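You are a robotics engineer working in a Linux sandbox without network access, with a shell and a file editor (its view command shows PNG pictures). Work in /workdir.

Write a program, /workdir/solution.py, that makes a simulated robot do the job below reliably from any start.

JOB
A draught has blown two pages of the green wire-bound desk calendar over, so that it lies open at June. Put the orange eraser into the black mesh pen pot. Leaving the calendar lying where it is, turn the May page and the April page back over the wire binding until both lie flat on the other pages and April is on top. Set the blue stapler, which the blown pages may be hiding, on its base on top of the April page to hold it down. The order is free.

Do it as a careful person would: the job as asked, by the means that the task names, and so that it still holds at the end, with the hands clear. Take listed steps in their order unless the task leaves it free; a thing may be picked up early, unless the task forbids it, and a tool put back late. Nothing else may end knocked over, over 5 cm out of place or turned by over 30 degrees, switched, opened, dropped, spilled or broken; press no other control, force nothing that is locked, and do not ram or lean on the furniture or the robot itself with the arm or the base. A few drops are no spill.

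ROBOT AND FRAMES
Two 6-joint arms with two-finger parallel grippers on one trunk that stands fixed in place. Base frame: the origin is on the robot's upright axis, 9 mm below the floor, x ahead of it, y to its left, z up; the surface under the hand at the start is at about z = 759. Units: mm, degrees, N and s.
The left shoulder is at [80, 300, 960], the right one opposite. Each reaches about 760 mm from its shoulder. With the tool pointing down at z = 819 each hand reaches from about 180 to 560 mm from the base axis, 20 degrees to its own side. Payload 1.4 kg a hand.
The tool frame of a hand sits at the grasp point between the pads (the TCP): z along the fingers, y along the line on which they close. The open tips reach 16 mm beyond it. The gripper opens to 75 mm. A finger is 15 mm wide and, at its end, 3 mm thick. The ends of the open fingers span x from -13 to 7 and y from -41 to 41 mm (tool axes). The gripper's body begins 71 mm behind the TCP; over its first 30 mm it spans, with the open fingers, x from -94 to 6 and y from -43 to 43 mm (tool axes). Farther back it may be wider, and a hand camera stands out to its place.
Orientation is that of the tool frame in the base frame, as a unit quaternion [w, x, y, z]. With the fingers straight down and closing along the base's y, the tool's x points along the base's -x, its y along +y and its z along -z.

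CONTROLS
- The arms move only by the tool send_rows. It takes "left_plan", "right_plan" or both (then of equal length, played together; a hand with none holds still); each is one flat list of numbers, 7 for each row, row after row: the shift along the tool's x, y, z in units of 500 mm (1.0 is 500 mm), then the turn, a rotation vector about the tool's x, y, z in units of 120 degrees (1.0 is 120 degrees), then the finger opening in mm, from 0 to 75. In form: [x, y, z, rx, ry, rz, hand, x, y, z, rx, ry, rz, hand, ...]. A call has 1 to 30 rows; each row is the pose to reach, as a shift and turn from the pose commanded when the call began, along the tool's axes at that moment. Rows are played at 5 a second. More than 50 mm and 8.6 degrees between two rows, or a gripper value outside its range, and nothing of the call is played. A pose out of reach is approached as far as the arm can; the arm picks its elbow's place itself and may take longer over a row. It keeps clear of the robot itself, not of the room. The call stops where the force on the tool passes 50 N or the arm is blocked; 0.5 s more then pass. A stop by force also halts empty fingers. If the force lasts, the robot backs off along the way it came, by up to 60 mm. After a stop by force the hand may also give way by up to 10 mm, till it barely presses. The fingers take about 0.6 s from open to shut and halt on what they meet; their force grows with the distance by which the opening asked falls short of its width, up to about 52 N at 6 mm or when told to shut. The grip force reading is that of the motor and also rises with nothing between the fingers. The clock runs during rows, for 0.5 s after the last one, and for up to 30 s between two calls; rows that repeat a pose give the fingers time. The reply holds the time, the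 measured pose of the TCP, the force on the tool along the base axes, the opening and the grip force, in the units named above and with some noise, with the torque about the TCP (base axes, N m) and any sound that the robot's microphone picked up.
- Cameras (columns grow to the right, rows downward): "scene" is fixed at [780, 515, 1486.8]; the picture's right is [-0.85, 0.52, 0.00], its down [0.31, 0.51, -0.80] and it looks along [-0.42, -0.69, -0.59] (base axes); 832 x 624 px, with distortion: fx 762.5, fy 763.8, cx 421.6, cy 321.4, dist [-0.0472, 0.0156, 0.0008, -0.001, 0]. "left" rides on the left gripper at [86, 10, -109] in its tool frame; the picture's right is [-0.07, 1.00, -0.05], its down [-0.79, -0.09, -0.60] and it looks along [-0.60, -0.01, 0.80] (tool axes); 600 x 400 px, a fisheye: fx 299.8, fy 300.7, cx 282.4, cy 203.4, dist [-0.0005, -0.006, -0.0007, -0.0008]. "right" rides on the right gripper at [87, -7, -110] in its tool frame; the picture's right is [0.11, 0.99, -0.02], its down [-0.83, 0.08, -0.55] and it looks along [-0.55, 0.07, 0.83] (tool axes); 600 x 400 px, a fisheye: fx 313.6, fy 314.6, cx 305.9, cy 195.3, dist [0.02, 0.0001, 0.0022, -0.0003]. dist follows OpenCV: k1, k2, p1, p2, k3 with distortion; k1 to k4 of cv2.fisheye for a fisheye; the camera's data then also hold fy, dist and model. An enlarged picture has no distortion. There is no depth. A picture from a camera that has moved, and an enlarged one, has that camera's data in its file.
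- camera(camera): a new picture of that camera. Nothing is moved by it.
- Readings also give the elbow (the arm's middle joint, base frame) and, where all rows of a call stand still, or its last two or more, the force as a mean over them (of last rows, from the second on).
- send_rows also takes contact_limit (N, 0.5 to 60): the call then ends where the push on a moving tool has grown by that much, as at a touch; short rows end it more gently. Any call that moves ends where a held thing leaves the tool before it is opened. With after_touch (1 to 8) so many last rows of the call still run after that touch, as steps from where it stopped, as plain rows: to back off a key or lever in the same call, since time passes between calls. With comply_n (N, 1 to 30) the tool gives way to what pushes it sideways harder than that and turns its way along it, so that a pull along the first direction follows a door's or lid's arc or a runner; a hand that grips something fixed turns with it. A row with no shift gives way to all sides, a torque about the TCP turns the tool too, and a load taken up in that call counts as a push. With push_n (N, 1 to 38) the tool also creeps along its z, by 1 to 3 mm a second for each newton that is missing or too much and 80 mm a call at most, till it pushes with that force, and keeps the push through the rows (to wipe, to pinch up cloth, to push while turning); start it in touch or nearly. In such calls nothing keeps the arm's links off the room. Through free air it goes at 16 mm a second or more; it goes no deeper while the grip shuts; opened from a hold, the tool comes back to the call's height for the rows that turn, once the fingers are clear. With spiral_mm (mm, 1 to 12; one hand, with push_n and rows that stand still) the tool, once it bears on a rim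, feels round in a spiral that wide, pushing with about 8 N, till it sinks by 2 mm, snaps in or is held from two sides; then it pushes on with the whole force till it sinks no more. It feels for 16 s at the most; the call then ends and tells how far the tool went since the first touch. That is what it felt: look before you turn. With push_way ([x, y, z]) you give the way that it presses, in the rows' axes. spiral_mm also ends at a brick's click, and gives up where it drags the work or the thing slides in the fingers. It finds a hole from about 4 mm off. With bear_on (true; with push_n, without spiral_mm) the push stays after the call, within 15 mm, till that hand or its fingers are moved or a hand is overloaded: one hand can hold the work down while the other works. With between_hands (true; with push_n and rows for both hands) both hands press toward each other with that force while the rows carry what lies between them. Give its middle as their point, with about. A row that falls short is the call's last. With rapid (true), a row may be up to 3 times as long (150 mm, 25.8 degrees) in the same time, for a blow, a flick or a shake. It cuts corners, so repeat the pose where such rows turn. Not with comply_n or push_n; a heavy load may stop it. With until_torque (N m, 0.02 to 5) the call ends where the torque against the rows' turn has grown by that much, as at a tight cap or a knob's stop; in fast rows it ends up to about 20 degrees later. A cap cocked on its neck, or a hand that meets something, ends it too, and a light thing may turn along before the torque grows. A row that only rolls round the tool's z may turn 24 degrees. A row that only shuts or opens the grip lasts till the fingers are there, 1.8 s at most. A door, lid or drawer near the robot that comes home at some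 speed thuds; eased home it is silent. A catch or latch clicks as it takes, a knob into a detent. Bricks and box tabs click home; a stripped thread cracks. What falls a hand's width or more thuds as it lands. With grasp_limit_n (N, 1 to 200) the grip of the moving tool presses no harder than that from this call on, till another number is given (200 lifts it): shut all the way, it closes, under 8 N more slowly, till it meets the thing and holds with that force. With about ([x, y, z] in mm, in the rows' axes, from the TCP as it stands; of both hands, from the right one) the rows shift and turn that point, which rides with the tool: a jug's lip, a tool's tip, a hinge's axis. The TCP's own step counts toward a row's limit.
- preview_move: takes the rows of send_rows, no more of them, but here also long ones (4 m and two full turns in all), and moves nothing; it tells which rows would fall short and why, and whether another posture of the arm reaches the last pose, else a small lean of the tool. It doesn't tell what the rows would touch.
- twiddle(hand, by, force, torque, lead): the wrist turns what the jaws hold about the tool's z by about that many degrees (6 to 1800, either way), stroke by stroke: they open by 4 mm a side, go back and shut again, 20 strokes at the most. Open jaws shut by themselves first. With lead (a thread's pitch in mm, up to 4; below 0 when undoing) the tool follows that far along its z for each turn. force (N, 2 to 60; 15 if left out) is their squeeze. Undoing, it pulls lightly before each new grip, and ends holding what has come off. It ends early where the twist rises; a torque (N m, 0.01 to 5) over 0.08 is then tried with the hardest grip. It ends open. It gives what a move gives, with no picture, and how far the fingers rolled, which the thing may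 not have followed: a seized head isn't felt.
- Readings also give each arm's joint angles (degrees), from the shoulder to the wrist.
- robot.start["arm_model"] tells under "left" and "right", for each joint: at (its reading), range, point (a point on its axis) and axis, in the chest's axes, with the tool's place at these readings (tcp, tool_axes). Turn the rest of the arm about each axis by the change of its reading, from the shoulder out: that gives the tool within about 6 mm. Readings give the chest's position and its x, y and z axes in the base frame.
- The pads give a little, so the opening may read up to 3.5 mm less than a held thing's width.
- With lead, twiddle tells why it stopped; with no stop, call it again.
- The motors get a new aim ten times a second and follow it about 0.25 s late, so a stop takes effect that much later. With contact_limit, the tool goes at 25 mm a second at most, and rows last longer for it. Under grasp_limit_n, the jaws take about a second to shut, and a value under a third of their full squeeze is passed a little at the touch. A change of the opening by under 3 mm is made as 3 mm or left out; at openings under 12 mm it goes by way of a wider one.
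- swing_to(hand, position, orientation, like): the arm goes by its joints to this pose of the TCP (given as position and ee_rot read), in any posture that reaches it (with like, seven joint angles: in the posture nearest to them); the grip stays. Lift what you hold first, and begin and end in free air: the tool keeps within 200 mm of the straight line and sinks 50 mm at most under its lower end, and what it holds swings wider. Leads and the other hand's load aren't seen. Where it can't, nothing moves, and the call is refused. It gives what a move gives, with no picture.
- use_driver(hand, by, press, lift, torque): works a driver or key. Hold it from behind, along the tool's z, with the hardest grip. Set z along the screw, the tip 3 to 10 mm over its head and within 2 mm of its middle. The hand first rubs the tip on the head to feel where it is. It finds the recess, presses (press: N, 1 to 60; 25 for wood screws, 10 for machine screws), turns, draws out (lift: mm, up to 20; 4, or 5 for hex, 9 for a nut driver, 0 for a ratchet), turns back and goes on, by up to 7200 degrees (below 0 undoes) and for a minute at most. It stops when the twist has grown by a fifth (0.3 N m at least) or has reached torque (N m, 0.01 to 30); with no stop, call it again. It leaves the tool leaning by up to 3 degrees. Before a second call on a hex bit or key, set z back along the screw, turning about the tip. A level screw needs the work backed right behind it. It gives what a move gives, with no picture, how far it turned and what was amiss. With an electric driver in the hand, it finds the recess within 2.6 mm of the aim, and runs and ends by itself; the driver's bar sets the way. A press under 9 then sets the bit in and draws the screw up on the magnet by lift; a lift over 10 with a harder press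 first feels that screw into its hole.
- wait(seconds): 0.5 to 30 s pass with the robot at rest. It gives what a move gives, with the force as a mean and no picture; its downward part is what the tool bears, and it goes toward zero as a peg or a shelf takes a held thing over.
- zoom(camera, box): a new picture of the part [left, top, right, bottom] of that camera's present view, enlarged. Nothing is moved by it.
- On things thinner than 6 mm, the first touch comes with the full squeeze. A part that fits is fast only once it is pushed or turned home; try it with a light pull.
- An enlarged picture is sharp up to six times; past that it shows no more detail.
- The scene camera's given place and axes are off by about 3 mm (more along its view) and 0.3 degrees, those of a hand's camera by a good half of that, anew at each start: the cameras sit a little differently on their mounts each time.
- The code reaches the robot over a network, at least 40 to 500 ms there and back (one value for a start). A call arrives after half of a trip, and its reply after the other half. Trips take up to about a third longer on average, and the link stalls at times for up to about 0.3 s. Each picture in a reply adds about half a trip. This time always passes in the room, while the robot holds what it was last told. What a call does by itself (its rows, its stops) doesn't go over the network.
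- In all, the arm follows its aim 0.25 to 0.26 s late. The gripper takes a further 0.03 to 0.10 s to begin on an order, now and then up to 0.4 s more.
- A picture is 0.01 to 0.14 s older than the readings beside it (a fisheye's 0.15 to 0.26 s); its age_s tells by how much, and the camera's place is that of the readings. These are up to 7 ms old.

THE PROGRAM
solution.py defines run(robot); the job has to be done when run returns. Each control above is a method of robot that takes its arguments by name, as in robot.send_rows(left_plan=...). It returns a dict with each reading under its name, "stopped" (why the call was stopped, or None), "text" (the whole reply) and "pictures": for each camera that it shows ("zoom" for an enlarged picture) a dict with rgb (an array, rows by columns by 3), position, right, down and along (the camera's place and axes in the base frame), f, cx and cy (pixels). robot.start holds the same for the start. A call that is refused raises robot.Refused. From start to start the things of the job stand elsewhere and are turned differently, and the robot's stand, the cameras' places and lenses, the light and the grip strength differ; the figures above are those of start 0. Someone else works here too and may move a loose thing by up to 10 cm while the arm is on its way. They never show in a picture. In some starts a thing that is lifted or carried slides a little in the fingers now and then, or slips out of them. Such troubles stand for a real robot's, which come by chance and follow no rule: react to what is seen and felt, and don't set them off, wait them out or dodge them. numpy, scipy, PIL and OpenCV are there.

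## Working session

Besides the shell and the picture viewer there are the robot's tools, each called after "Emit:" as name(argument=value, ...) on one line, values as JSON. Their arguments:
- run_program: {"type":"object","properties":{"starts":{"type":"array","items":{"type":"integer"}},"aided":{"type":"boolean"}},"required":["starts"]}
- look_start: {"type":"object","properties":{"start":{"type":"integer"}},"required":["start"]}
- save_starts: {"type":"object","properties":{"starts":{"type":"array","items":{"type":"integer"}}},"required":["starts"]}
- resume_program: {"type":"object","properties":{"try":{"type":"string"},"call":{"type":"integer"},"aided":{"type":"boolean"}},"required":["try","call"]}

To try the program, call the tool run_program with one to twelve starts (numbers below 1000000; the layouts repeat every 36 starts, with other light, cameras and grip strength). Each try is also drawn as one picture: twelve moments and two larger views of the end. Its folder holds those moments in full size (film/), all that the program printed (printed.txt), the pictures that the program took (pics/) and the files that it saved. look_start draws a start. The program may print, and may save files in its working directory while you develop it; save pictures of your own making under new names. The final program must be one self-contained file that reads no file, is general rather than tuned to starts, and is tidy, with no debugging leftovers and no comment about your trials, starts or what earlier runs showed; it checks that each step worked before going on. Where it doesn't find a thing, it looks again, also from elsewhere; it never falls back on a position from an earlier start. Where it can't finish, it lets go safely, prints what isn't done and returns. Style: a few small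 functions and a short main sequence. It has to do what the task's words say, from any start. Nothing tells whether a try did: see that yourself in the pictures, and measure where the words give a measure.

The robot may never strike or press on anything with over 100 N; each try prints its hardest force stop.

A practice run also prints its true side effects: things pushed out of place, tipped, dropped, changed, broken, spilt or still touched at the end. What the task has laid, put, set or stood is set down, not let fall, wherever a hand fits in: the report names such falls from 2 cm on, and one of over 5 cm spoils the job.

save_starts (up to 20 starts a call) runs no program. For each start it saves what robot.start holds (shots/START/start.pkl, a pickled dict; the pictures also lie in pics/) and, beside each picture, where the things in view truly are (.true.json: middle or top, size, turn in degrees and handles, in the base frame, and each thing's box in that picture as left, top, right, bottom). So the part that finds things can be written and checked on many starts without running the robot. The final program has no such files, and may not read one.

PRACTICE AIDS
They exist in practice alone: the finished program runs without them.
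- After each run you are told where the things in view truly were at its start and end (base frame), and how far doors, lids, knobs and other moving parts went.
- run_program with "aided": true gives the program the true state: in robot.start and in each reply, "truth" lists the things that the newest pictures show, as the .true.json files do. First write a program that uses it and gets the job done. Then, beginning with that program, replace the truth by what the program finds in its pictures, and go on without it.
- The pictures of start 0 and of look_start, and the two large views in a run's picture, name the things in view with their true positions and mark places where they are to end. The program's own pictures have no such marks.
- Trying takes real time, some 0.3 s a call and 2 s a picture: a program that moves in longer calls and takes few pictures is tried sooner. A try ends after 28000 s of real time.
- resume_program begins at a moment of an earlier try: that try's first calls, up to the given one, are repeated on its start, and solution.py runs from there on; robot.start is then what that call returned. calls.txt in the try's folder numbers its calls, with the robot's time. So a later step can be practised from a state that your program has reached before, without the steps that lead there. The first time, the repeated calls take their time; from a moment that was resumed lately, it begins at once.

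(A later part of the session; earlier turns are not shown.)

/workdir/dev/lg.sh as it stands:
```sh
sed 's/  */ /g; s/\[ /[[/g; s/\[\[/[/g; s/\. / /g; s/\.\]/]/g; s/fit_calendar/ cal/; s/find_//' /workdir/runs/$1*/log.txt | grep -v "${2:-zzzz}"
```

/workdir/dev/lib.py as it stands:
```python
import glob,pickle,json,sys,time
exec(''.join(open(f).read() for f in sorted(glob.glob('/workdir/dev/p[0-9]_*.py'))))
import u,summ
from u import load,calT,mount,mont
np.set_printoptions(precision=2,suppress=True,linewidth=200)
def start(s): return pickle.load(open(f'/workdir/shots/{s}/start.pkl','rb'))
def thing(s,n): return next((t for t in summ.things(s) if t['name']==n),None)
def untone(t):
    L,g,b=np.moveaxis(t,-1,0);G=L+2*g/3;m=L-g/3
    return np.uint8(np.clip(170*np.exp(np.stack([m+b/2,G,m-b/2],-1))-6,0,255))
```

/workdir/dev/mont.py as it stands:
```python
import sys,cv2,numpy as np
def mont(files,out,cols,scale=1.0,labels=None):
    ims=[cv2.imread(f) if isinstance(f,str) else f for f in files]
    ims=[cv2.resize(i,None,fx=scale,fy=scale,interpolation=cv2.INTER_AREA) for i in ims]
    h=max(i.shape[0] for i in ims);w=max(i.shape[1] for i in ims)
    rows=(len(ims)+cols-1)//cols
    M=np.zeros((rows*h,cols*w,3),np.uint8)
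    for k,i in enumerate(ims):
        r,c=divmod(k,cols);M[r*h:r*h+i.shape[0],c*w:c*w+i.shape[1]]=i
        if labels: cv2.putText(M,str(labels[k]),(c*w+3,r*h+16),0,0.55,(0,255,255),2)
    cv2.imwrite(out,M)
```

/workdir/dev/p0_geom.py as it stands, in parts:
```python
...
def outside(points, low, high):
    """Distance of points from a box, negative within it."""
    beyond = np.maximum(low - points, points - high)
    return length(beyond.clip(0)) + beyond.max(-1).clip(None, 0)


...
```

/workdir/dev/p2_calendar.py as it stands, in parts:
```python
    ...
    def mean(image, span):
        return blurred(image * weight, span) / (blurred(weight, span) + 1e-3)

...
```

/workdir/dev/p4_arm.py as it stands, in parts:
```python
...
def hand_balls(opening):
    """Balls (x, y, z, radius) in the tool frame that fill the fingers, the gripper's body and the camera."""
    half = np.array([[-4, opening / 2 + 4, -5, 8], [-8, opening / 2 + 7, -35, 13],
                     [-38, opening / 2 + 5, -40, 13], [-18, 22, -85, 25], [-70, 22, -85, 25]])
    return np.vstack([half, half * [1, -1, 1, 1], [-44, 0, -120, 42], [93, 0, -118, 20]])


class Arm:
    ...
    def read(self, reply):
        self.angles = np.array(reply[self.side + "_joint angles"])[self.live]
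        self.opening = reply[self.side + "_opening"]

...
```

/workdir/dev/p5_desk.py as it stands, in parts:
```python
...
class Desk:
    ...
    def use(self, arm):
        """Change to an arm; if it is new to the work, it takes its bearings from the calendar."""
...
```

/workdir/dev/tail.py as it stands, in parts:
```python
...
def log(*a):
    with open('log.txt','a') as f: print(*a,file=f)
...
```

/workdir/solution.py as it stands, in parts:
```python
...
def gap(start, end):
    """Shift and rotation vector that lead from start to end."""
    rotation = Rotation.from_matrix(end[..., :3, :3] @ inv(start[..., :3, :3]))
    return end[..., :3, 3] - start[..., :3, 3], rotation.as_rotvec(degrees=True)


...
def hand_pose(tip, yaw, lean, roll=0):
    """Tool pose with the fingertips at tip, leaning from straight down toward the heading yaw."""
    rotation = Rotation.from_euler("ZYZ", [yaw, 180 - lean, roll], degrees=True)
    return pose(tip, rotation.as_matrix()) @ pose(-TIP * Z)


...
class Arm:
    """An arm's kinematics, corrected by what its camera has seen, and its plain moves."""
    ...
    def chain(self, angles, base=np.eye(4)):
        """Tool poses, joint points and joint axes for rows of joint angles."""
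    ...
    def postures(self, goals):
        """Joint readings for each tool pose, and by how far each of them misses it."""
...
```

Emit:
run_program(starts=[123,150,167,170,188,192])

```text
start 123: the program ran to its end; ended at 158 s after 71 calls; force stops 0; side effects: none; picture: runs/015_start123/film.png
truly, at the start (base frame, mm): eraser middle [447.0, 17.0, 770.0], turned 4.0 degrees; pen pot middle [419.0, -135.0, 803.0], turned -86.0 degrees; april page middle [333.0, 79.0, 794.0], turned to 150.0 degrees (shut 0.0, open 335.0); may page middle [333.0, 79.0, 794.0], turned to 150.0 degrees (shut 0.0, open 335.0); stapler middle [291.0, 84.0, 770.0], turned -83.0 degrees; desk calendar middle [474.0, 90.0, 759.0], turned 94.0 degrees; hole punch lever middle [553.0, -417.0, 809.0], turned to -0.0 degrees (shut 0.0, open 16.0); sparkling water bottle middle [574.0, -193.0, 861.0], turned -156.0 degrees; lid middle [574.0, -193.0, 964.0], turned -156.0 degrees; hole punch middle [562.0, -416.0, 772.0], turned -86.0 degrees; june page middle [460.0, 89.0, 763.0], turned to 0.2 degrees (shut 0.0, open 335.0); july page middle [460.0, 89.0, 763.0], turned to 0.2 degrees (shut 0.0, open 335.0); august page middle [460.0, 89.0, 763.0], turned to 0.1 degrees (shut 0.0, open 335.0); september page middle [460.0, 89.0, 762.0], turned to 0.1 degrees (shut 0.0, open 335.0); october page middle [460.0, 89.0, 762.0], turned to 0.1 degrees (shut 0.0, open 335.0); november page middle [460.0, 89.0, 762.0], turned to 0.0 degrees (shut 0.0, open 335.0)
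truly, at the end (base frame, mm): eraser middle [420.0, -138.0, 764.0], turned -174.0 degrees; pen pot middle [421.0, -135.0, 803.0], turned -85.0 degrees; april page middle [333.0, 83.0, 794.0], turned to 150.3 degrees (shut 0.0, open 335.0); may page middle [333.0, 84.0, 794.0], turned to 150.3 degrees (shut 0.0, open 335.0); stapler middle [291.0, 84.0, 770.0], turned -83.0 degrees; desk calendar middle [475.0, 93.0, 759.0], turned 94.0 degrees; stapler arm middle [291.0, 83.0, 795.0], turned to -0.0 degrees (shut 0.0, open 9.0); lid middle [574.0, -193.0, 964.0], turned -156.0 degrees; sparkling water bottle middle [574.0, -193.0, 861.0], turned -156.0 degrees; june page middle [461.0, 92.0, 763.0], turned to 0.3 degrees (shut 0.0, open 335.0); july page middle [461.0, 92.0, 763.0], turned to 0.2 degrees (shut 0.0, open 335.0); august page middle [461.0, 92.0, 763.0], turned to 0.2 degrees (shut 0.0, open 335.0); september page middle [461.0, 92.0, 762.0], turned to 0.1 degrees (shut 0.0, open 335.0); october page middle [461.0, 92.0, 762.0], turned to 0.1 degrees (shut 0.0, open 335.0); hole punch lever middle [553.0, -417.0, 809.0], turned to -0.0 degrees (shut 0.0, open 16.0); calendar stand middle [477.0, 94.0, 757.0], turned to -0.0 degrees (shut 0.0, open 24.0)
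truly, parts that move: april page turns from 0 (shut) to 335 (open) degrees: 150 at the start, 150 to 150.4 on the way, 150.3 at the end; may page turns from 0 (shut) to 335 (open) degrees: 150 at the start, 150 to 150.4 on the way, 150.3 at the end; hole punch lever turns from 0 (shut) to 16 (open) degrees: -0 at the start, -0 to -0 on the way, -0 at the end; june page turns from 0 (shut) to 335 (open) degrees: 0.2 at the start, 0.1 to 0.3 on the way, 0.3 at the end; july page turns from 0 (shut) to 335 (open) degrees: 0.2 at the start, 0.1 to 0.2 on the way, 0.2 at the end; august page turns from 0 (shut) to 335 (open) degrees: 0.1 at the start, 0.1 to 0.2 on the way, 0.2 at the end; september page turns from 0 (shut) to 335 (open) degrees: 0.1 at the start, 0.1 to 0.1 on the way, 0.1 at the end; october page turns from 0 (shut) to 335 (open) degrees: 0.1 at the start, 0 to 0.1 on the way, 0.1 at the end
stuck: the right arm stopped: out of reach
stuck: the right arm stopped: out of reach
stuck: the right arm stopped: out of reach
stuck: the right arm stopped: out of reach
Not done: pages turned back to April; stapler set on the April page (the right arm stopped: out of reach).

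start 150: the program ran to its end; ended at 258 s after 123 calls; force stops 0; side effects: none; picture: runs/015_start150/film.png
truly, at the start (base frame, mm): eraser middle [587.0, 56.0, 758.0], turned -1.0 degrees; pen pot middle [544.0, -93.0, 793.0], turned -91.0 degrees; april page middle [481.0, 128.0, 786.0], turned to 146.1 degrees (shut 0.0, open 335.0); may page middle [481.0, 128.0, 786.0], turned to 146.1 degrees (shut 0.0, open 335.0); stapler middle [448.0, 119.0, 758.0], turned -77.0 degrees; desk calendar middle [620.0, 126.0, 746.0], turned 89.0 degrees; glue bottle middle [548.0, -266.0, 829.0], turned 152.0 degrees; hole punch lever middle [594.0, -382.0, 799.0], turned to -0.0 degrees (shut 0.0, open 16.0); hole punch middle [604.0, -381.0, 761.0], turned -83.0 degrees; pen middle [427.0, -531.0, 747.0], turned -11.0 degrees; lid middle [447.0, 339.0, 952.0], turned 54.0 degrees; pen middle [387.0, -576.0, 747.0], turned 4.0 degrees; stapler arm middle [448.0, 118.0, 784.0], turned to -0.0 degrees (shut 0.0, open 9.0); sparkling water bottle middle [447.0, 339.0, 848.0], turned 54.0 degrees; highlighter middle [402.0, -649.0, 751.0], turned 24.0 degrees; sticky notes middle [608.0, -639.0, 747.0], turned 126.0 degrees
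truly, at the end (base frame, mm): eraser middle [550.0, -70.0, 779.0], turned 163.0 degrees; pen pot middle [545.0, -92.0, 793.0], turned -91.0 degrees; april page middle [604.0, 127.0, 751.0], turned to 0.1 degrees (shut 0.0, open 335.0); stapler middle [603.0, 122.0, 768.0], turned -61.0 degrees; desk calendar middle [617.0, 127.0, 746.0], turned 89.0 degrees; lid middle [447.0, 339.0, 952.0], turned 54.0 degrees; sparkling water bottle middle [447.0, 339.0, 848.0], turned 54.0 degrees; glue bottle middle [548.0, -266.0, 829.0], turned 152.0 degrees; pen middle [427.0, -531.0, 747.0], turned -11.0 degrees; hole punch lever middle [594.0, -382.0, 799.0], turned to -0.0 degrees (shut 0.0, open 16.0); pen middle [387.0, -576.0, 747.0], turned 4.0 degrees; hole punch middle [604.0, -381.0, 761.0], turned -83.0 degrees; stapler arm middle [604.0, 121.0, 794.0], turned to -0.0 degrees (shut 0.0, open 9.0)
truly, parts that move: april page turns from 0 (shut) to 335 (open) degrees: 146.1 at the start, 0.1 to 146.4 on the way, 0.1 at the end; may page turns from 0 (shut) to 335 (open) degrees: 146.1 at the start, 0.1 to 146.3 on the way, 0.1 at the end; hole punch lever turns from 0 (shut) to 16 (open) degrees: -0 at the start, -0 to -0 on the way, -0 at the end; stapler arm turns from 0 (shut) to 9 (open) degrees: -0 at the start, -0 to 0.1 on the way, -0 at the end; june page turns from 0 (shut) to 335 (open) degrees: 0.2 at the start, 0.1 to 0.3 on the way, 0.1 at the end; january page turns from 0 (shut) to 335 (open) degrees: 360 at the start, 360 to 360 on the way, 360 at the end; calendar stand turns from 0 (shut) to 24 (open) degrees: -0 at the start, -0 to -0 on the way, -0 at the end; cable flap turns from 0 (shut) to 105 (open) degrees: 75.8 at the start, 75.8 to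 75.8 on the way, 75.8 at the end
stuck: the eraser is not in the pot
stuck: the left arm cannot reach

start 167: the program ran to its end; ended at 240 s after 106 calls; force stops 0; side effects: none; picture: runs/015_start167/film.png
truly, at the start (base frame, mm): eraser middle [623.0, -142.0, 763.0], turned -4.0 degrees; pen pot middle [573.0, -289.0, 796.0], turned -94.0 degrees; april page middle [517.0, -64.0, 786.0], turned to 152.3 degrees (shut 0.0, open 335.0); may page middle [518.0, -64.0, 786.0], turned to 152.2 degrees (shut 0.0, open 335.0); stapler middle [466.0, -64.0, 765.0], turned -82.0 degrees; desk calendar middle [660.0, -74.0, 752.0], turned 86.0 degrees; stapler arm middle [466.0, -65.0, 791.0], turned to -0.0 degrees (shut 0.0, open 9.0)
truly, at the end (base frame, mm): eraser middle [574.0, -284.0, 758.0], turned 13.0 degrees; pen pot middle [574.0, -289.0, 796.0], turned -93.0 degrees; april page middle [647.0, -73.0, 758.0], turned to 0.3 degrees (shut 0.0, open 335.0); may page middle [647.0, -73.0, 758.0], turned to 0.3 degrees (shut 0.0, open 335.0); stapler middle [468.0, -65.0, 765.0], turned -83.0 degrees; desk calendar middle [661.0, -74.0, 752.0], turned 86.0 degrees; stapler arm middle [468.0, -66.0, 791.0], turned to -0.0 degrees (shut 0.0, open 9.0)
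truly, parts that move: april page turns from 0 (shut) to 335 (open) degrees: 152.3 at the start, 0.3 to 152.3 on the way, 0.3 at the end; may page turns from 0 (shut) to 335 (open) degrees: 152.2 at the start, 0.3 to 152.3 on the way, 0.3 at the end; stapler arm turns from 0 (shut) to 9 (open) degrees: -0 at the start, -0 to -0 on the way, -0 at the end; june page turns from 0 (shut) to 335 (open) degrees: 0.2 at the start, 0.2 to 0.3 on the way, 0.2 at the end; august page turns from 0 (shut) to 335 (open) degrees: 0.1 at the start, 0.1 to 0.2 on the way, 0.1 at the end; october page turns from 0 (shut) to 335 (open) degrees: 0.1 at the start, 0.1 to 0.1 on the way, 0.1 at the end; calendar stand turns from 0 (shut) to 24 (open) degrees: -0 at the start, -0 to -0 on the way, -0 at the end; july page turns from 0 (shut) to 335 (open) degrees: 0.2 at the start, 0.2 to 0.2 on the way, 0.2 at the end
stuck: the right arm cannot reach
stuck: the right arm has no room or no reach
stuck: the right arm has no room or no reach
stuck: the right arm has no room or no reach
Not done: stapler set on the April page (the right arm has no room or no reach).

start 170: the program ran to its end; ended at 161 s after 80 calls; force stops 0; side effects: none; picture: runs/015_start170/film.png
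truly, at the start (base frame, mm): eraser middle [535.0, -160.0, 761.0], turned -6.0 degrees; pen pot middle [479.0, -306.0, 797.0], turned -96.0 degrees; april page middle [434.0, -80.0, 786.0], turned to 148.8 degrees (shut 0.0, open 335.0); may page middle [434.0, -80.0, 786.0], turned to 148.8 degrees (shut 0.0, open 335.0); stapler middle [392.0, -65.0, 761.0], turned -99.0 degrees; desk calendar middle [574.0, -94.0, 749.0], turned 84.0 degrees; stapler arm middle [392.0, -66.0, 786.0], turned to -0.0 degrees (shut 0.0, open 9.0); june page middle [561.0, -93.0, 754.0], turned to 0.2 degrees (shut 0.0, open 335.0); july page middle [561.0, -93.0, 754.0], turned to 0.2 degrees (shut 0.0, open 335.0); august page middle [561.0, -93.0, 753.0], turned to 0.1 degrees (shut 0.0, open 335.0); september page middle [561.0, -93.0, 753.0], turned to 0.1 degrees (shut 0.0, open 335.0); october page middle [561.0, -93.0, 753.0], turned to 0.1 degrees (shut 0.0, open 335.0); november page middle [561.0, -93.0, 752.0], turned to 0.0 degrees (shut 0.0, open 335.0); december page middle [561.0, -93.0, 752.0], turned to -0.0 degrees (shut 0.0, open 335.0); hole punch lever middle [576.0, -524.0, 799.0], turned to -0.0 degrees (shut 0.0, open 16.0); january page middle [560.0, -93.0, 747.0], turned to 360.0 degrees (shut 0.0, open 335.0)
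truly, at the end (base frame, mm): eraser middle [478.0, -326.0, 782.0], turned 125.0 degrees; pen pot middle [480.0, -306.0, 797.0], turned -96.0 degrees; april page middle [562.0, -93.0, 754.0], turned to 0.1 degrees (shut 0.0, open 335.0); may page middle [562.0, -93.0, 754.0], turned to 0.1 degrees (shut 0.0, open 335.0); stapler middle [562.0, -92.0, 770.0], turned -98.0 degrees; desk calendar middle [576.0, -94.0, 749.0], turned 85.0 degrees; stapler arm middle [562.0, -93.0, 796.0], turned to -0.0 degrees (shut 0.0, open 9.0); june page middle [562.0, -93.0, 754.0], turned to 0.1 degrees (shut 0.0, open 335.0); july page middle [562.0, -93.0, 753.0], turned to 0.1 degrees (shut 0.0, open 335.0); august page middle [562.0, -93.0, 753.0], turned to 0.1 degrees (shut 0.0, open 335.0); september page middle [562.0, -93.0, 753.0], turned to 0.0 degrees (shut 0.0, open 335.0); october page middle [562.0, -93.0, 752.0], turned to 0.0 degrees (shut 0.0, open 335.0); november page middle [562.0, -93.0, 752.0], turned to 0.0 degrees (shut 0.0, open 335.0); december page middle [562.0, -93.0, 752.0], turned to -0.0 degrees (shut 0.0, open 335.0); hole punch lever middle [576.0, -524.0, 799.0], turned to -0.0 degrees (shut 0.0, open 16.0); january page middle [562.0, -93.0, 747.0], turned to 360.0 degrees (shut 0.0, open 335.0)
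truly, parts that move: april page turns from 0 (shut) to 335 (open) degrees: 148.8 at the start, 0 to 148.9 on the way, 0.1 at the end; may page turns from 0 (shut) to 335 (open) degrees: 148.8 at the start, 0 to 148.8 on the way, 0.1 at the end; stapler arm turns from 0 (shut) to 9 (open) degrees: -0 at the start, -0 to -0 on the way, -0 at the end; june page turns from 0 (shut) to 335 (open) degrees: 0.2 at the start, 0 to 0.3 on the way, 0.1 at the end; july page turns from 0 (shut) to 335 (open) degrees: 0.2 at the start, 0 to 0.2 on the way, 0.1 at the end; august page turns from 0 (shut) to 335 (open) degrees: 0.1 at the start, 0 to 0.2 on the way, 0.1 at the end; september page turns from 0 (shut) to 335 (open) degrees: 0.1 at the start, 0 to 0.1 on the way, 0 at the end; october page turns from 0 (shut) to 335 (open) degrees: 0.1 at the start, 0 to 0.1 on the way, 0 at the end

start 188: the program ran to its end; ended at 162 s after 84 calls; force stops 0; side effects: none; picture: runs/015_start188/film.png
truly, at the start (base frame, mm): eraser middle [589.0, -27.0, 758.0], turned -7.0 degrees; pen pot middle [532.0, -171.0, 788.0], turned -97.0 degrees; april page middle [489.0, 55.0, 784.0], turned to 148.9 degrees (shut 0.0, open 335.0); may page middle [489.0, 55.0, 784.0], turned to 148.8 degrees (shut 0.0, open 335.0); stapler middle [459.0, 52.0, 757.0], turned -88.0 degrees; desk calendar middle [629.0, 39.0, 747.0], turned 83.0 degrees; lid middle [448.0, 314.0, 953.0], turned -138.0 degrees; stapler arm middle [459.0, 51.0, 781.0], turned to -0.0 degrees (shut 0.0, open 9.0); sparkling water bottle middle [448.0, 314.0, 849.0], turned -138.0 degrees; glue bottle middle [436.0, -356.0, 830.0], turned 9.0 degrees
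truly, at the end (base frame, mm): eraser middle [528.0, -167.0, 752.0], turned 25.0 degrees; pen pot middle [531.0, -172.0, 789.0], turned -97.0 degrees; april page middle [616.0, 41.0, 752.0], turned to 0.2 degrees (shut 0.0, open 335.0); may page middle [616.0, 41.0, 752.0], turned to 0.1 degrees (shut 0.0, open 335.0); stapler middle [608.0, 40.0, 767.0], turned -127.0 degrees; desk calendar middle [630.0, 40.0, 747.0], turned 83.0 degrees; lid middle [448.0, 314.0, 953.0], turned -138.0 degrees; sparkling water bottle middle [448.0, 314.0, 849.0], turned -138.0 degrees; glue bottle middle [436.0, -356.0, 830.0], turned 9.0 degrees; lid middle [661.0, 308.0, 896.0], turned 124.0 degrees; pen middle [372.0, -596.0, 748.0], turned -17.0 degrees; coffee jar middle [661.0, 308.0, 824.0], turned 124.0 degrees; hole punch lever middle [655.0, -395.0, 799.0], turned to -0.0 degrees (shut 0.0, open 16.0)
truly, parts that move: april page turns from 0 (shut) to 335 (open) degrees: 148.9 at the start, 0.1 to 148.9 on the way, 0.2 at the end; may page turns from 0 (shut) to 335 (open) degrees: 148.8 at the start, 0.1 to 148.9 on the way, 0.1 at the end; stapler arm turns from 0 (shut) to 9 (open) degrees: -0 at the start, -0 to -0 on the way, -0 at the end; june page turns from 0 (shut) to 335 (open) degrees: 0.2 at the start, 0.1 to 0.3 on the way, 0.1 at the end; july page turns from 0 (shut) to 335 (open) degrees: 0.2 at the start, 0 to 0.2 on the way, 0.1 at the end; august page turns from 0 (shut) to 335 (open) degrees: 0.1 at the start, 0 to 0.2 on the way, 0.1 at the end; september page turns from 0 (shut) to 335 (open) degrees: 0.1 at the start, 0 to 0.1 on the way, 0.1 at the end; october page turns from 0 (shut) to 335 (open) degrees: 0.1 at the start, 0 to 0.1 on the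 way, 0 at the end

start 192: the program ran to its end; ended at 2 s after 16 calls; force stops 0; side effects: none; picture: runs/015_start192/film.png
truly, at the start (base frame, mm): eraser middle [446.0, -47.0, 773.0], turned -1.0 degrees; pen pot middle [403.0, -196.0, 809.0], turned -91.0 degrees; april page middle [340.0, 25.0, 800.0], turned to 146.9 degrees (shut 0.0, open 335.0); may page middle [341.0, 25.0, 800.0], turned to 146.8 degrees (shut 0.0, open 335.0); stapler middle [300.0, 34.0, 774.0], turned -93.0 degrees; desk calendar middle [480.0, 22.0, 762.0], turned 89.0 degrees; hole punch lever middle [559.0, -434.0, 815.0], turned to -0.0 degrees (shut 0.0, open 16.0); hole punch middle [565.0, -442.0, 776.0], turned -144.0 degrees; stapler arm middle [300.0, 33.0, 800.0], turned to -0.0 degrees (shut 0.0, open 9.0); june page middle [467.0, 22.0, 766.0], turned to 0.2 degrees (shut 0.0, open 335.0); july page middle [467.0, 22.0, 766.0], turned to 0.2 degrees (shut 0.0, open 335.0); august page middle [467.0, 22.0, 766.0], turned to 0.1 degrees (shut 0.0, open 335.0); september page middle [467.0, 22.0, 765.0], turned to 0.1 degrees (shut 0.0, open 335.0); october page middle [467.0, 22.0, 765.0], turned to 0.1 degrees (shut 0.0, open 335.0); november page middle [467.0, 22.0, 765.0], turned to 0.0 degrees (shut 0.0, open 335.0); december page middle [467.0, 22.0, 764.0], turned to -0.0 degrees (shut 0.0, open 335.0)
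truly, at the end (base frame, mm): eraser middle [446.0, -47.0, 773.0], turned -1.0 degrees; pen pot middle [403.0, -196.0, 809.0], turned -91.0 degrees; april page middle [340.0, 25.0, 800.0], turned to 146.9 degrees (shut 0.0, open 335.0); may page middle [341.0, 25.0, 800.0], turned to 146.8 degrees (shut 0.0, open 335.0); stapler middle [300.0, 34.0, 774.0], turned -93.0 degrees; desk calendar middle [480.0, 22.0, 762.0], turned 89.0 degrees; hole punch lever middle [559.0, -434.0, 815.0], turned to -0.0 degrees (shut 0.0, open 16.0); hole punch middle [565.0, -442.0, 776.0], turned -144.0 degrees; stapler arm middle [300.0, 33.0, 800.0], turned to -0.0 degrees (shut 0.0, open 9.0); june page middle [467.0, 22.0, 766.0], turned to 0.2 degrees (shut 0.0, open 335.0); july page middle [467.0, 22.0, 766.0], turned to 0.2 degrees (shut 0.0, open 335.0); august page middle [467.0, 22.0, 766.0], turned to 0.1 degrees (shut 0.0, open 335.0); september page middle [467.0, 22.0, 765.0], turned to 0.1 degrees (shut 0.0, open 335.0); october page middle [467.0, 22.0, 765.0], turned to 0.1 degrees (shut 0.0, open 335.0); november page middle [467.0, 22.0, 765.0], turned to 0.0 degrees (shut 0.0, open 335.0); december page middle [467.0, 22.0, 764.0], turned to -0.0 degrees (shut 0.0, open 335.0)
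truly, parts that move: april page turns from 0 (shut) to 335 (open) degrees: 146.9 at the start, 146.9 to 146.9 on the way, 146.9 at the end; may page turns from 0 (shut) to 335 (open) degrees: 146.8 at the start, 146.8 to 146.8 on the way, 146.8 at the end; hole punch lever turns from 0 (shut) to 16 (open) degrees: -0 at the start, -0 to -0 on the way, -0 at the end; stapler arm turns from 0 (shut) to 9 (open) degrees: -0 at the start, -0 to -0 on the way, -0 at the end; june page turns from 0 (shut) to 335 (open) degrees: 0.2 at the start, 0.2 to 0.2 on the way, 0.2 at the end; july page turns from 0 (shut) to 335 (open) degrees: 0.2 at the start, 0.2 to 0.2 on the way, 0.2 at the end; august page turns from 0 (shut) to 335 (open) degrees: 0.1 at the start, 0.1 to 0.1 on the way, 0.1 at the end; september page turns from 0 (shut) to 335 (open) degrees: 0.1 at the start, 0.1 to 0.1 on the way, 0.1 at the end
refused 75.1 is not a number from 0 to 75
refused 75.1 is not a number from 0 to 75
refused 75.1 is not a number from 0 to 75
refused 75.1 is not a number from 0 to 75
refused 75.1 is not a number from 0 to 75
refused 75.1 is not a number from 0 to 75
refused 75.1 is not a number from 0 to 75
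refused 75.1 is not a number from 0 to 75
Not done: eraser into the pen pot; pages turned back to April; stapler set on the April page (75.1 is not a number from 0 to 75).
refused 75.1 is not a number from 0 to 75
refused 75.1 is not a number from 0 to 75
refused 75.1 is not a number from 0 to 75
refused 75.1 is not a number from 0 to 75
refused 75.1 is not a number from 0 to 75
refused 75.1 is not a number from 0 to 75
refused 75.1 is not a number from 0 to 75
refused 75.1 is not a number from 0 to 75
Not done: the hand is not drawn back.
```

```bash
cd /workdir; sh dev/lg.sh 015_start123 | sed -n '/grip (56/,$p' | head -36 | cut -c1-330; echo; sh dev/lg.sh 015_start150 "cal \|view" | sed -n '/grip (56/,$p'; echo; sh dev/lg.sh 015_start167 | sed -n '/turn_pages ==/,$p' | head -32; grep -h pot_stands runs/015*/log.txt
```

```text
grip (56,) -> 55.9 at [16 -90 159] yaw30 lean15
rate right eraser 5 [53 -69 56] yaw-1 lean20 . [62 -69 6] yaw-1 lean20
view #20 right [48 -70 93] yaw-0 lean20 q[39 47 63 56 99 32]
calendar June [1.6 3.2 -0.4] [0.2 0.1 0.3] 0.67
eraser hand [50 -69 4] y2 [65 23 13] 0.95
rate right eraser 5 [52 -69 56] yaw2 lean20 . [61 -69 6] yaw2 lean20
settle [61 -69 6] yaw2 lean20 err [-0.6 -0.5 -1.3] trim [-1.2 -2.6 -6.7]
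grip (0, 25) -> 21.7 at [60 -70 4] yaw1 lean20
rate right pot 34 [12 -220 102] yaw0 lean20 . [12 -220 89] yaw0 lean20
view #30 right [15 -220 154] yaw-0 lean20 q[24 22 90 53 94 17]
calendar June [-1.5 -1.8 0 ] [-0.1 0.8 -0.6] 0.66
pot hand [10 -221 -6] y0 [79 79 97] 0.71
rate right pot 34 [12 -221 101] yaw0 lean20 . [12 -221 88] yaw0 lean20
settle [12 -221 101] yaw0 lean20 err [-0.1 -0.6 1.1] trim [-0.7 -0.4 -4.2]
view #35 right [12 -222 102] yaw0 lean20 q[24 22 100 41 94 17]
pot_stands_at 0.6983723
grip (32.7,) -> 32.7 at [12 -221 90] yaw0 lean21
view #41 right [-28 -224 183] yaw-0 lean14 q[25 17 89 64 93 19]
calendar June [-2.4 2.7 0.1] [0.1 0.4 0.1] 0.66
pot hand [12 -221 -6] y0 [80 80 98] 0.82
eraser_in_pot True
stow_eraser ====== done
rate left pages 86 [-151 75 66] yaw-54 lean50 . [38 75 105] yaw-54 lean50
rate right pages 13 [-151 -90 66] yaw49 lean58 . [38 -90 105] yaw49 lean58
view #44 right [-96 -114 186] yaw29 lean15 q[46 16 89 64 90 10]
calendar June [-0.8 2.3 1.3] [0.1 0.1 -0.2] 0.68
raised_page_angle 149.25
grip (0,) -> 0.0 at [-95 -116 185] yaw29 lean14
rate right pages 13 [-151 -90 66] yaw49 lean58 . [38 -90 105] yaw49 lean58
 > 47 right hand out of reach, approached as far as the arm can: row 3 (row 3: the arm would meet the robot's body; short by 7.0 mm and 0.0 degrees)
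!! STUCK in turn_pages the right arm stopped: out of reach
let_go ====== done
rate left pages 86 [-151 75 66] yaw-54 lean50 . [38 75 105] yaw-54 lean50
rate right pages 10 [-151 -90 66] yaw49 lean58 . [38 -90 105] yaw49 lean58
view #51 right [-94 -110 184] yaw31 lean15 q[46 17 88 64 91 9]
raised_page_angle 149.25

grip (56,) -> 56.1 at [-2 -127 143] yaw44 lean30
rate right eraser 6 [27 -77 52] yaw30 lean45 . [43 -67 9] yaw30 lean45
calendar June [0.7 0.7 1.6] [0.2 -0.4 -0.8] 0.48
eraser hand [55 -65 4] y-1 [62 22 12] 0.93
rate right eraser 6 [28 -76 52] yaw29 lean45 . [44 -67 9] yaw29 lean45
settle [44 -67 9] yaw29 lean45 err [3.1 2.1 0.7] trim [-1.8 -4.1 -5.9]
grip (0, 25) -> 22.7 at [46 -64 9] yaw30 lean47
rate right pot 28 [-4 -220 124] yaw0 lean20 . [-4 -220 86] yaw0 lean20
calendar June [2.9 -5.2 -3 ] [-0 -0.1 0 ] 0.64
pot hand [8 -220 -6] y0 [83 83 101] 0.80
rate right pot 27 [-4 -220 125] yaw0 lean20 . [-4 -220 86] yaw0 lean20
settle [-4 -220 125] yaw0 lean20 err [-0.8 -1.1 -1.7] trim [2.3 -1.4 3.7]
pot_stands_at 0.6983531
grip (33.4,) -> 33.4 at [-2 -219 94] yaw0 lean20
calendar June [-1.8 1.1 -0.1] [0.2 0.1 0.4] 0.62
pot hand [8 -217 -6] y0 [83 83 101] 0.73
eraser_in_pot False
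!! STUCK in stow_eraser the eraser is not in the pot
let_go ====== done
calendar June [-1.7 2.4 0.5] [0.3 0.2 0.1] 0.61
raised_page_angle 146.0
pot hand [8 -218 -6] y0 [83 83 102] 0.72
eraser_in_pot True
stow_eraser ====== done
rate left pages 1070 [-147 75 75] yaw-54 lean50 . [38 75 105] yaw-54 lean50
rate right pages 7 [-147 -90 75] yaw79 lean58 . [38 -90 105] yaw79 lean58
calendar June [-0.9 1.5 1 ] [0.3 0.1 0.2] 0.62
raised_page_angle 146.0
grip (0,) -> 0.0 at [-97 -129 174] yaw44 lean19
rate right pages 6 [-147 -90 75] yaw79 lean58 . [38 -90 105] yaw79 lean58
settle [-147 -90 75] yaw79 lean58 err [0.2 -0.4 1.3] trim [1.1 -0.9 -2.4]
grip (75,) -> 75.0 at [16 -106 110] yaw79 lean57
calendar April [3.2 0.1 2 ] [0.3 0.5 -0.1] 0.67
calendar April [0.4 -0.1 0.7] [0.4 0.3 -0 ] 0.66
calendar June [1.5 -3.2 -0.7] [2.2 -0.1 2.4] 0.47
shows_april True
turn_pages ====== done
stapler scene [-88 -13 -6] y104 [153 39 57] 0.95
calendar April [-0.1 3.7 -0.6] [0.4 -0.5 0.2] 0.65
stapler hand [-87 -8 -6] y103 [152 39 57] 0.95
on_page False
rate left stapler 21 [-85 -17 18] yaw-77 lean35 . [57 7 85] yaw-60 lean35
rate right stapler 4077 [-89 3 20] yaw-257 lean42 . [51 -51 81] yaw60 lean42
calendar April [-8.7 -11.5 -12.3] [-0.6 1.6 0.4] 0.78
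grip (75,) -> 75.0 at [23 27 153] yaw-15 lean27
rate left stapler 20 [-85 -17 18] yaw-77 lean35 . [57 7 85] yaw-60 lean35
calendar April [3 6.1 2.1] [-0 -0 0.5] 0.71
stapler hand [-88 -8 -6] y105 [154 39 57] 0.95
rate left stapler 18 [-86 -15 18] yaw-75 lean28 . [57 22 89] yaw-60 lean28
settle [-86 -15 18] yaw-75 lean28 err [1.4 -0.3 1.3] trim [-0.3 -0 -3.2]
between_fingers True
grip (0, 200) -> 36.3 at [-86 -16 19] yaw-76 lean28
settle [-86 -15 51] yaw-75 lean28 err [-1.3 0.2 -2.3] trim [7.3 -3.7 10.6]
!! STUCK in set_stapler the left arm cannot reach
grip (61.3,) -> 61.4 at [-90 -12 20] yaw-75 lean27
let_go ====== done
stapler scene [-95 -1 -6] y103 [142 36 53] 0.77
calendar April [-3.7 -4.7 -1.3] [0.1 0.6 -0.4] 0.69
stapler hand [-93 -7 -6] y104 [153 39 57] 0.96
on_page False
rate left stapler 19 [-91 -14 18] yaw-76 lean28 . [56 22 89] yaw-60 lean28
rate right stapler 4079 [-95 4 20] yaw-256 lean42 . [51 -51 81] yaw60 lean42
grip (75,) -> 75.0 at [-111 21 170] yaw-45 lean11
rate left stapler 19 [-91 -14 18] yaw-76 lean28 . [56 22 89] yaw-60 lean28
calendar April [1.5 5.3 1.1] [0.1 0 0.4] 0.73
stapler hand [-92 -4 -6] y104 [153 39 57] 0.96
rate left stapler 17 [-90 -13 18] yaw-76 lean28 . [56 22 89] yaw-60 lean28
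settle [-90 -13 18] yaw-76 lean28 err [0.2 -0.2 1.1] trim [-1.3 0.5 -4.6]
between_fingers True
grip (0, 200) -> 36.3 at [-90 -13 19] yaw-76 lean29
settle [-90 -13 51] yaw-76 lean28 err [-1.4 1 -3 ] trim [7.3 -3 10.2]
settle [73 -7 32] yaw-60 lean28 err [-0.2 -0.5 2 ] trim [1.4 2.5 7.3]
grip (75,) -> 75.0 at [72 -9 33] yaw-60 lean28
stapler scene None
calendar April [-4.2 -1.1 0 ] [0.4 -0.1 -0.2] 0.54
stapler hand [72 -7 4] y119 [156 39 58] 0.95
on_page True
set_stapler ====== done
cpu 38 calls 123

turn_pages ====== done
stapler scene [-112 -4 -6] y103 [155 39 58] 0.95
view #59 right [-135 -32 164] yaw44 lean15 q[28 34 71 63 86 -11]
calendar April [-0.2 -0.2 -0.9] [0.3 -0.1 0.4] 0.68
stapler hand [-110 -4 -6] y102 [156 39 58] 0.94
on_page False
rate left stapler 4099 [-109 -10 17] yaw-78 lean20 . [66 -3 93] yaw-70 lean20
rate right stapler 20 [-112 6 20] yaw-258 lean42 . [52 -51 82] yaw60 lean42
grip (75,) -> 74.9 at [-134 -31 165] yaw44 lean15
rate right stapler 20 [-112 6 20] yaw-258 lean42 . [52 -51 82] yaw60 lean42
view #63 right [-94 -69 112] yaw-258 lean41 q[10 40 77 62 48 -85]
calendar April [9.9 12.8 -12.1] [-1.8 -1.2 -1.4] 0.56
stapler hand [-119 -9 -6] y103 [160 41 60] 0.94
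rate right stapler 31 [-122 3 22] yaw-257 lean42 . [54 -51 83] yaw60 lean42
settle [-122 3 22] yaw-257 lean42 err [-1.1 -0.5 -1.3] trim [-3.8 -2 -7 ]
view #69 right [-123 3 20] yaw-257 lean42 q[22 50 84 36 50 -71]
between_fingers True
grip (0, 200) -> 36.1 at [-125 2 18] yaw-257 lean42
settle [-122 3 55] yaw-257 lean42 err [-0.4 -0.1 -1.6] trim [7.2 4.3 17.2]
!! STUCK in set_stapler the right arm cannot reach
grip (61.1,) -> 61.2 at [-122 2 21] yaw-257 lean41
let_go ====== done
stapler scene [-111 5 -6] y102 [144 37 54] 0.88
view #83 right [-139 -23 161] yaw45 lean15 q[31 37 67 64 88 -9]
calendar April [-5 -5.6 1.6] [1.6 0.6 0.9] 0.70
stapler hand [-107 -5 -6] y100 [158 40 59] 0.94
on_page False
rate left stapler 4105 [-106 -11 18] yaw-80 lean20 . [66 -3 93] yaw-70 lean20
rate right stapler 22 [-109 5 21] yaw-260 lean42 . [53 -51 82] yaw60 lean42
grip (75,) -> 74.9 at [-136 -12 158] yaw44 lean14
rate right stapler 22 [-109 5 21] yaw-260 lean42 . [53 -51 82] yaw60 lean42
view #87 right [-94 -69 110] yaw-260 lean41 q[10 40 78 60 48 -82]
pot_stands_at 0.6983723
pot_stands_at 0.6983531
pot_stands_at 0.6976218
pot_stands_at 0.70319873
pot_stands_at 0.70938236
```

```bash
cd /workdir/dev; cat > pic.py <<'E'
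import glob,sys,re
from mont import *
def pics(run):
    d=glob.glob(f'/workdir/runs/{run}*')[0]
    n=[int(x) for x in re.findall(r'view #(\d+)',open(d+'/log.txt').read())]
    f=[x for x in sorted(glob.glob(d+'/pics/*.png')) if '/000_' not in x and 'scene' not in x]
    return dict(zip(n,f))
if __name__=='__main__':
    F=[];L=[]
    for a in sys.argv[2:]:
        r,ns=a.split(':')
        for n in ns.split(','):F.append((255*(cv2.imread(pics(r)[int(n)])/255.)**0.7).astype('uint8'));L.append(r+' #'+n)
    mont(F,'m1.png',int(sys.argv[1]),1,L)
E
grep -B4 "eraser_in_pot" ../runs/015_start150/log.txt | grep view | cut -c1-20; n=$(grep -B4 "eraser_in_pot" ../runs/015_start150/log.txt | grep -o '#[0-9]*' | tail -2 | tr -d '#' | paste -sd,); python3 pic.py 2 015_start150:$n 015_start167:63,87
```

```text
view #12 right [ -32
view #46 right [ -44
view #53 right [ -34
```

View /workdir/dev/m1.png

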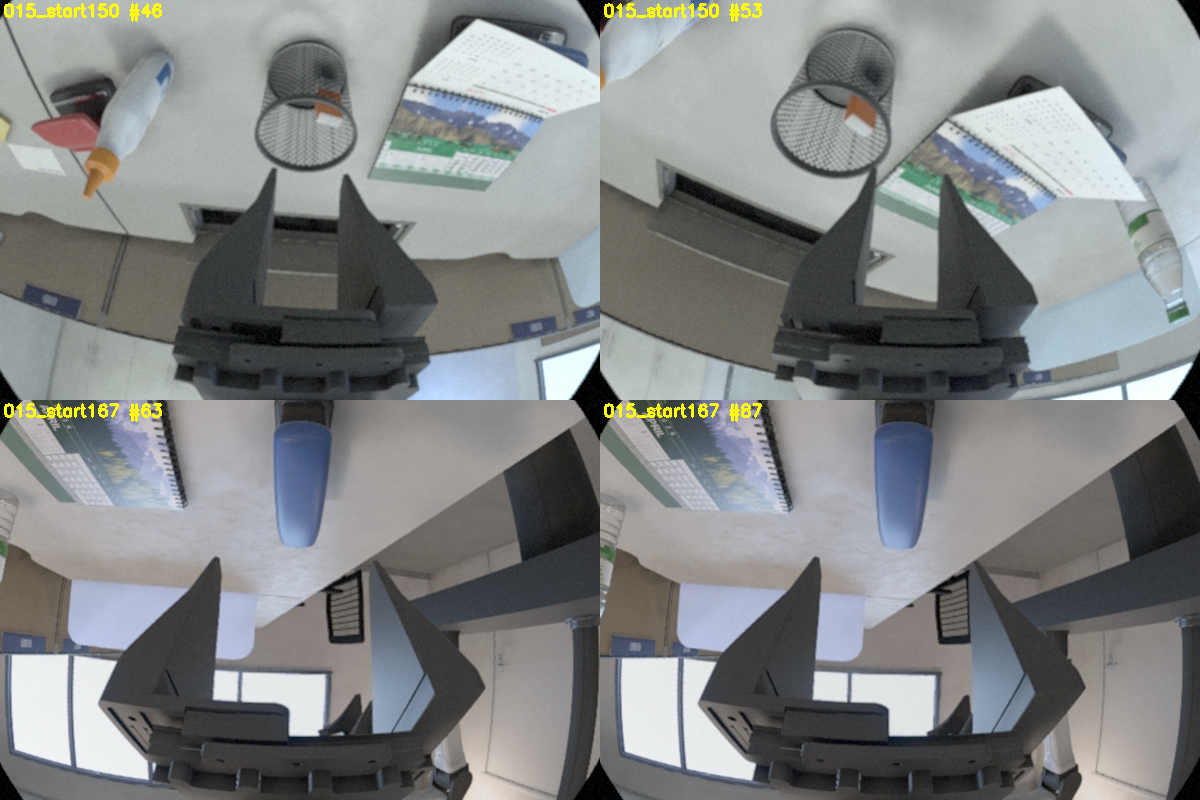

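```bash
cd /workdir/dev; cat p[0-5]_*.py > ../solution.py; cat >> ../solution.py <<'E'
import pickle
def run(robot):
    rng=np.random.default_rng(0);out=[]
    a=Arm(robot,'right',np.eye(4))
    P=np.array([hand_pose(rng.uniform([130,-250,790],[320,120,1050]),rng.uniform(-20,100),rng.uniform(0,68),rng.choice([0,-65,-90])) for i in range(3000)])
    q,m=a.postures(P);ok=(m<1)&((q-a.limits[:,0]).min(1)>4)&((a.limits[:,1]-q).min(1)>4)
    for T,k in list(zip(P[ok],q[ok]))[:350]:
        s,r=gap(np.eye(4),inv(a.chain(a.aim)[0])@a.chain(np.linspace(a.aim,k,5)[1:])[0])
        try:t=robot.preview_move(right_plan=np.c_[s/500,r/120,[0]*4].ravel().tolist())['text']
        except robot.Refused as e:t='REF '+str(e)
        out.append((k,t))
    pickle.dump(out,open('prev.pkl','wb'));open('prev.txt','w').write(repr([(k.tolist(),t) for k,t in out]))
E
```

```text
(no output)
```

Emit:
run_program(starts=[23], aided=true)

```text
start 23: the program ran to its end; ended at 64 s after 350 calls; force stops 0; side effects: none; picture: runs/016_start23/film.png
truly, at the start (base frame, mm): eraser middle [623.0, -142.0, 763.0], turned -4.0 degrees; pen pot middle [573.0, -289.0, 796.0], turned -94.0 degrees; april page middle [517.0, -64.0, 786.0], turned to 152.3 degrees (shut 0.0, open 335.0); may page middle [518.0, -64.0, 786.0], turned to 152.2 degrees (shut 0.0, open 335.0); stapler middle [466.0, -64.0, 765.0], turned -82.0 degrees; desk calendar middle [660.0, -74.0, 752.0], turned 86.0 degrees; stapler arm middle [466.0, -65.0, 791.0], turned to -0.0 degrees (shut 0.0, open 9.0)
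truly, at the end (base frame, mm): eraser middle [623.0, -142.0, 763.0], turned -4.0 degrees; pen pot middle [573.0, -289.0, 796.0], turned -94.0 degrees; april page middle [517.0, -64.0, 786.0], turned to 152.3 degrees (shut 0.0, open 335.0); may page middle [518.0, -64.0, 786.0], turned to 152.2 degrees (shut 0.0, open 335.0); stapler middle [466.0, -64.0, 765.0], turned -82.0 degrees; desk calendar middle [660.0, -74.0, 752.0], turned 86.0 degrees; stapler arm middle [466.0, -65.0, 791.0], turned to -0.0 degrees (shut 0.0, open 9.0)
truly, parts that move: april page turns from 0 (shut) to 335 (open) degrees: 152.3 at the start, 152.3 to 152.3 on the way, 152.3 at the end; may page turns from 0 (shut) to 335 (open) degrees: 152.2 at the start, 152.2 to 152.2 on the way, 152.2 at the end; stapler arm turns from 0 (shut) to 9 (open) degrees: -0 at the start, -0 to -0 on the way, -0 at the end
```

```bash
cd /workdir/dev; cat > t_body.py <<'E'
from lib import *
import re,collections
D=eval(open('../runs/016_start23/prev.txt').read())
print(collections.Counter(re.sub(r'[-\d.]+','#',t)[:150] for k,t in D).most_common(6))
class R: start=start(23)
a=Arm(R,'right',np.eye(4));q=np.array([k for k,t in D]);bad=np.array(['meet' in t for k,t in D]);print(bad.mean())
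tools,joints,_=a.chain(q);b=hand_balls(0);P=np.hstack([tools[:,None,:3,3]+b[:,:3]@tools[:,:3,:3].swapaxes(1,2),joints[:,4:],np.linspace(joints[:,2],joints[:,3],4,axis=1)]);r=np.r_[b[:,3],[42]*6]
best=[]
for w,top,bot in product((40,80,120,160,200),(900,950,1000,1100,1400),(0,850,900,950)):
  for f in (0,40,80):
    d=(outside(P,[-200,-w,bot],[f,w,top])-r).min(1);th=d[bad].max();best.append((int((d[~bad]<th).sum()),w,top,bot,f,round(th)))
print(sorted(best)[:6])
import matplotlib;matplotlib.use('Agg')
E
export OMP_NUM_THREADS=1 OPENBLAS_NUM_THREADS=1; python3 t_body.py
```

```text
[('every row is in reach', 276), ("right hand would fall short: row # (row #: the arm would meet the robot's body; short by # mm and # degrees; no clear posture reaches the last pose fr", 56), ("right hand would fall short: row #, # (row #: the arm would meet the robot's body; short by # mm and # degrees; no clear posture reaches the last pose", 16), ('right hand would fall short: row # (row #: joint # at its end (# is at the shoulder); short by # mm and # degrees; another posture of the arm reaches ', 1), ("right hand would fall short: row #, # (row #: the arm would meet the robot's body; short by # mm and # degrees; another posture of the arm reaches the", 1)]
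0.20857142857142857
[(100, 200, 900, 0, 40, 129), (100, 200, 900, 850, 40, 129), (100, 200, 900, 900, 40, 129), (106, 200, 900, 900, 80, 105), (107, 200, 900, 0, 80, 105), (107, 200, 900, 850, 80, 105)]Traceback (most recent call last):
  File "/workdir/dev/t_body.py", line 13, in <module>
    import matplotlib;matplotlib.use('Agg')
    ^^^^^^^^^^^^^^^^^
ModuleNotFoundError: No module named 'matplotlib'
```

```bash
cd /workdir/dev; sed -i '/^best=/,$d; /Counter/d' t_body.py; cat >> t_body.py <<'E'
ims=[]
def sc(u,v,n):
    im=np.full((330,330,3),255,'u1');f=lambda a:((a-a.min())/np.ptp(a)*290+20).astype(int)
    for x,y,k in zip(f(u),330-f(v),bad):cv2.circle(im,(x,y),2,(0,0,255) if k else (0,150,0),-1)
    cv2.putText(im,f"{n} {u.min():.0f}:{u.max():.0f} {v.min():.0f}:{v.max():.0f}",(2,12),0,.45,(0,0,0));ims.append(im)
for i,n in ((11,'cam'),(12,'j5'),(17,'j4')):
    sc(P[:,i,1],P[:,i,0],n+' y,x');sc(P[:,i,0],P[:,i,2],n+' x,z')
sc(q[:,3],q[:,4],'q4,q5');sc(q[:,2],q[:,3],'q3,q4');sc(q[:,3],q[:,5],'q4,q6');sc(q[:,1],q[:,2],'q1,q3')
mont(ims,'m1.png',5,1)
E
export OMP_NUM_THREADS=1 OPENBLAS_NUM_THREADS=1; python3 t_body.py
```

```text
0.20857142857142857
```

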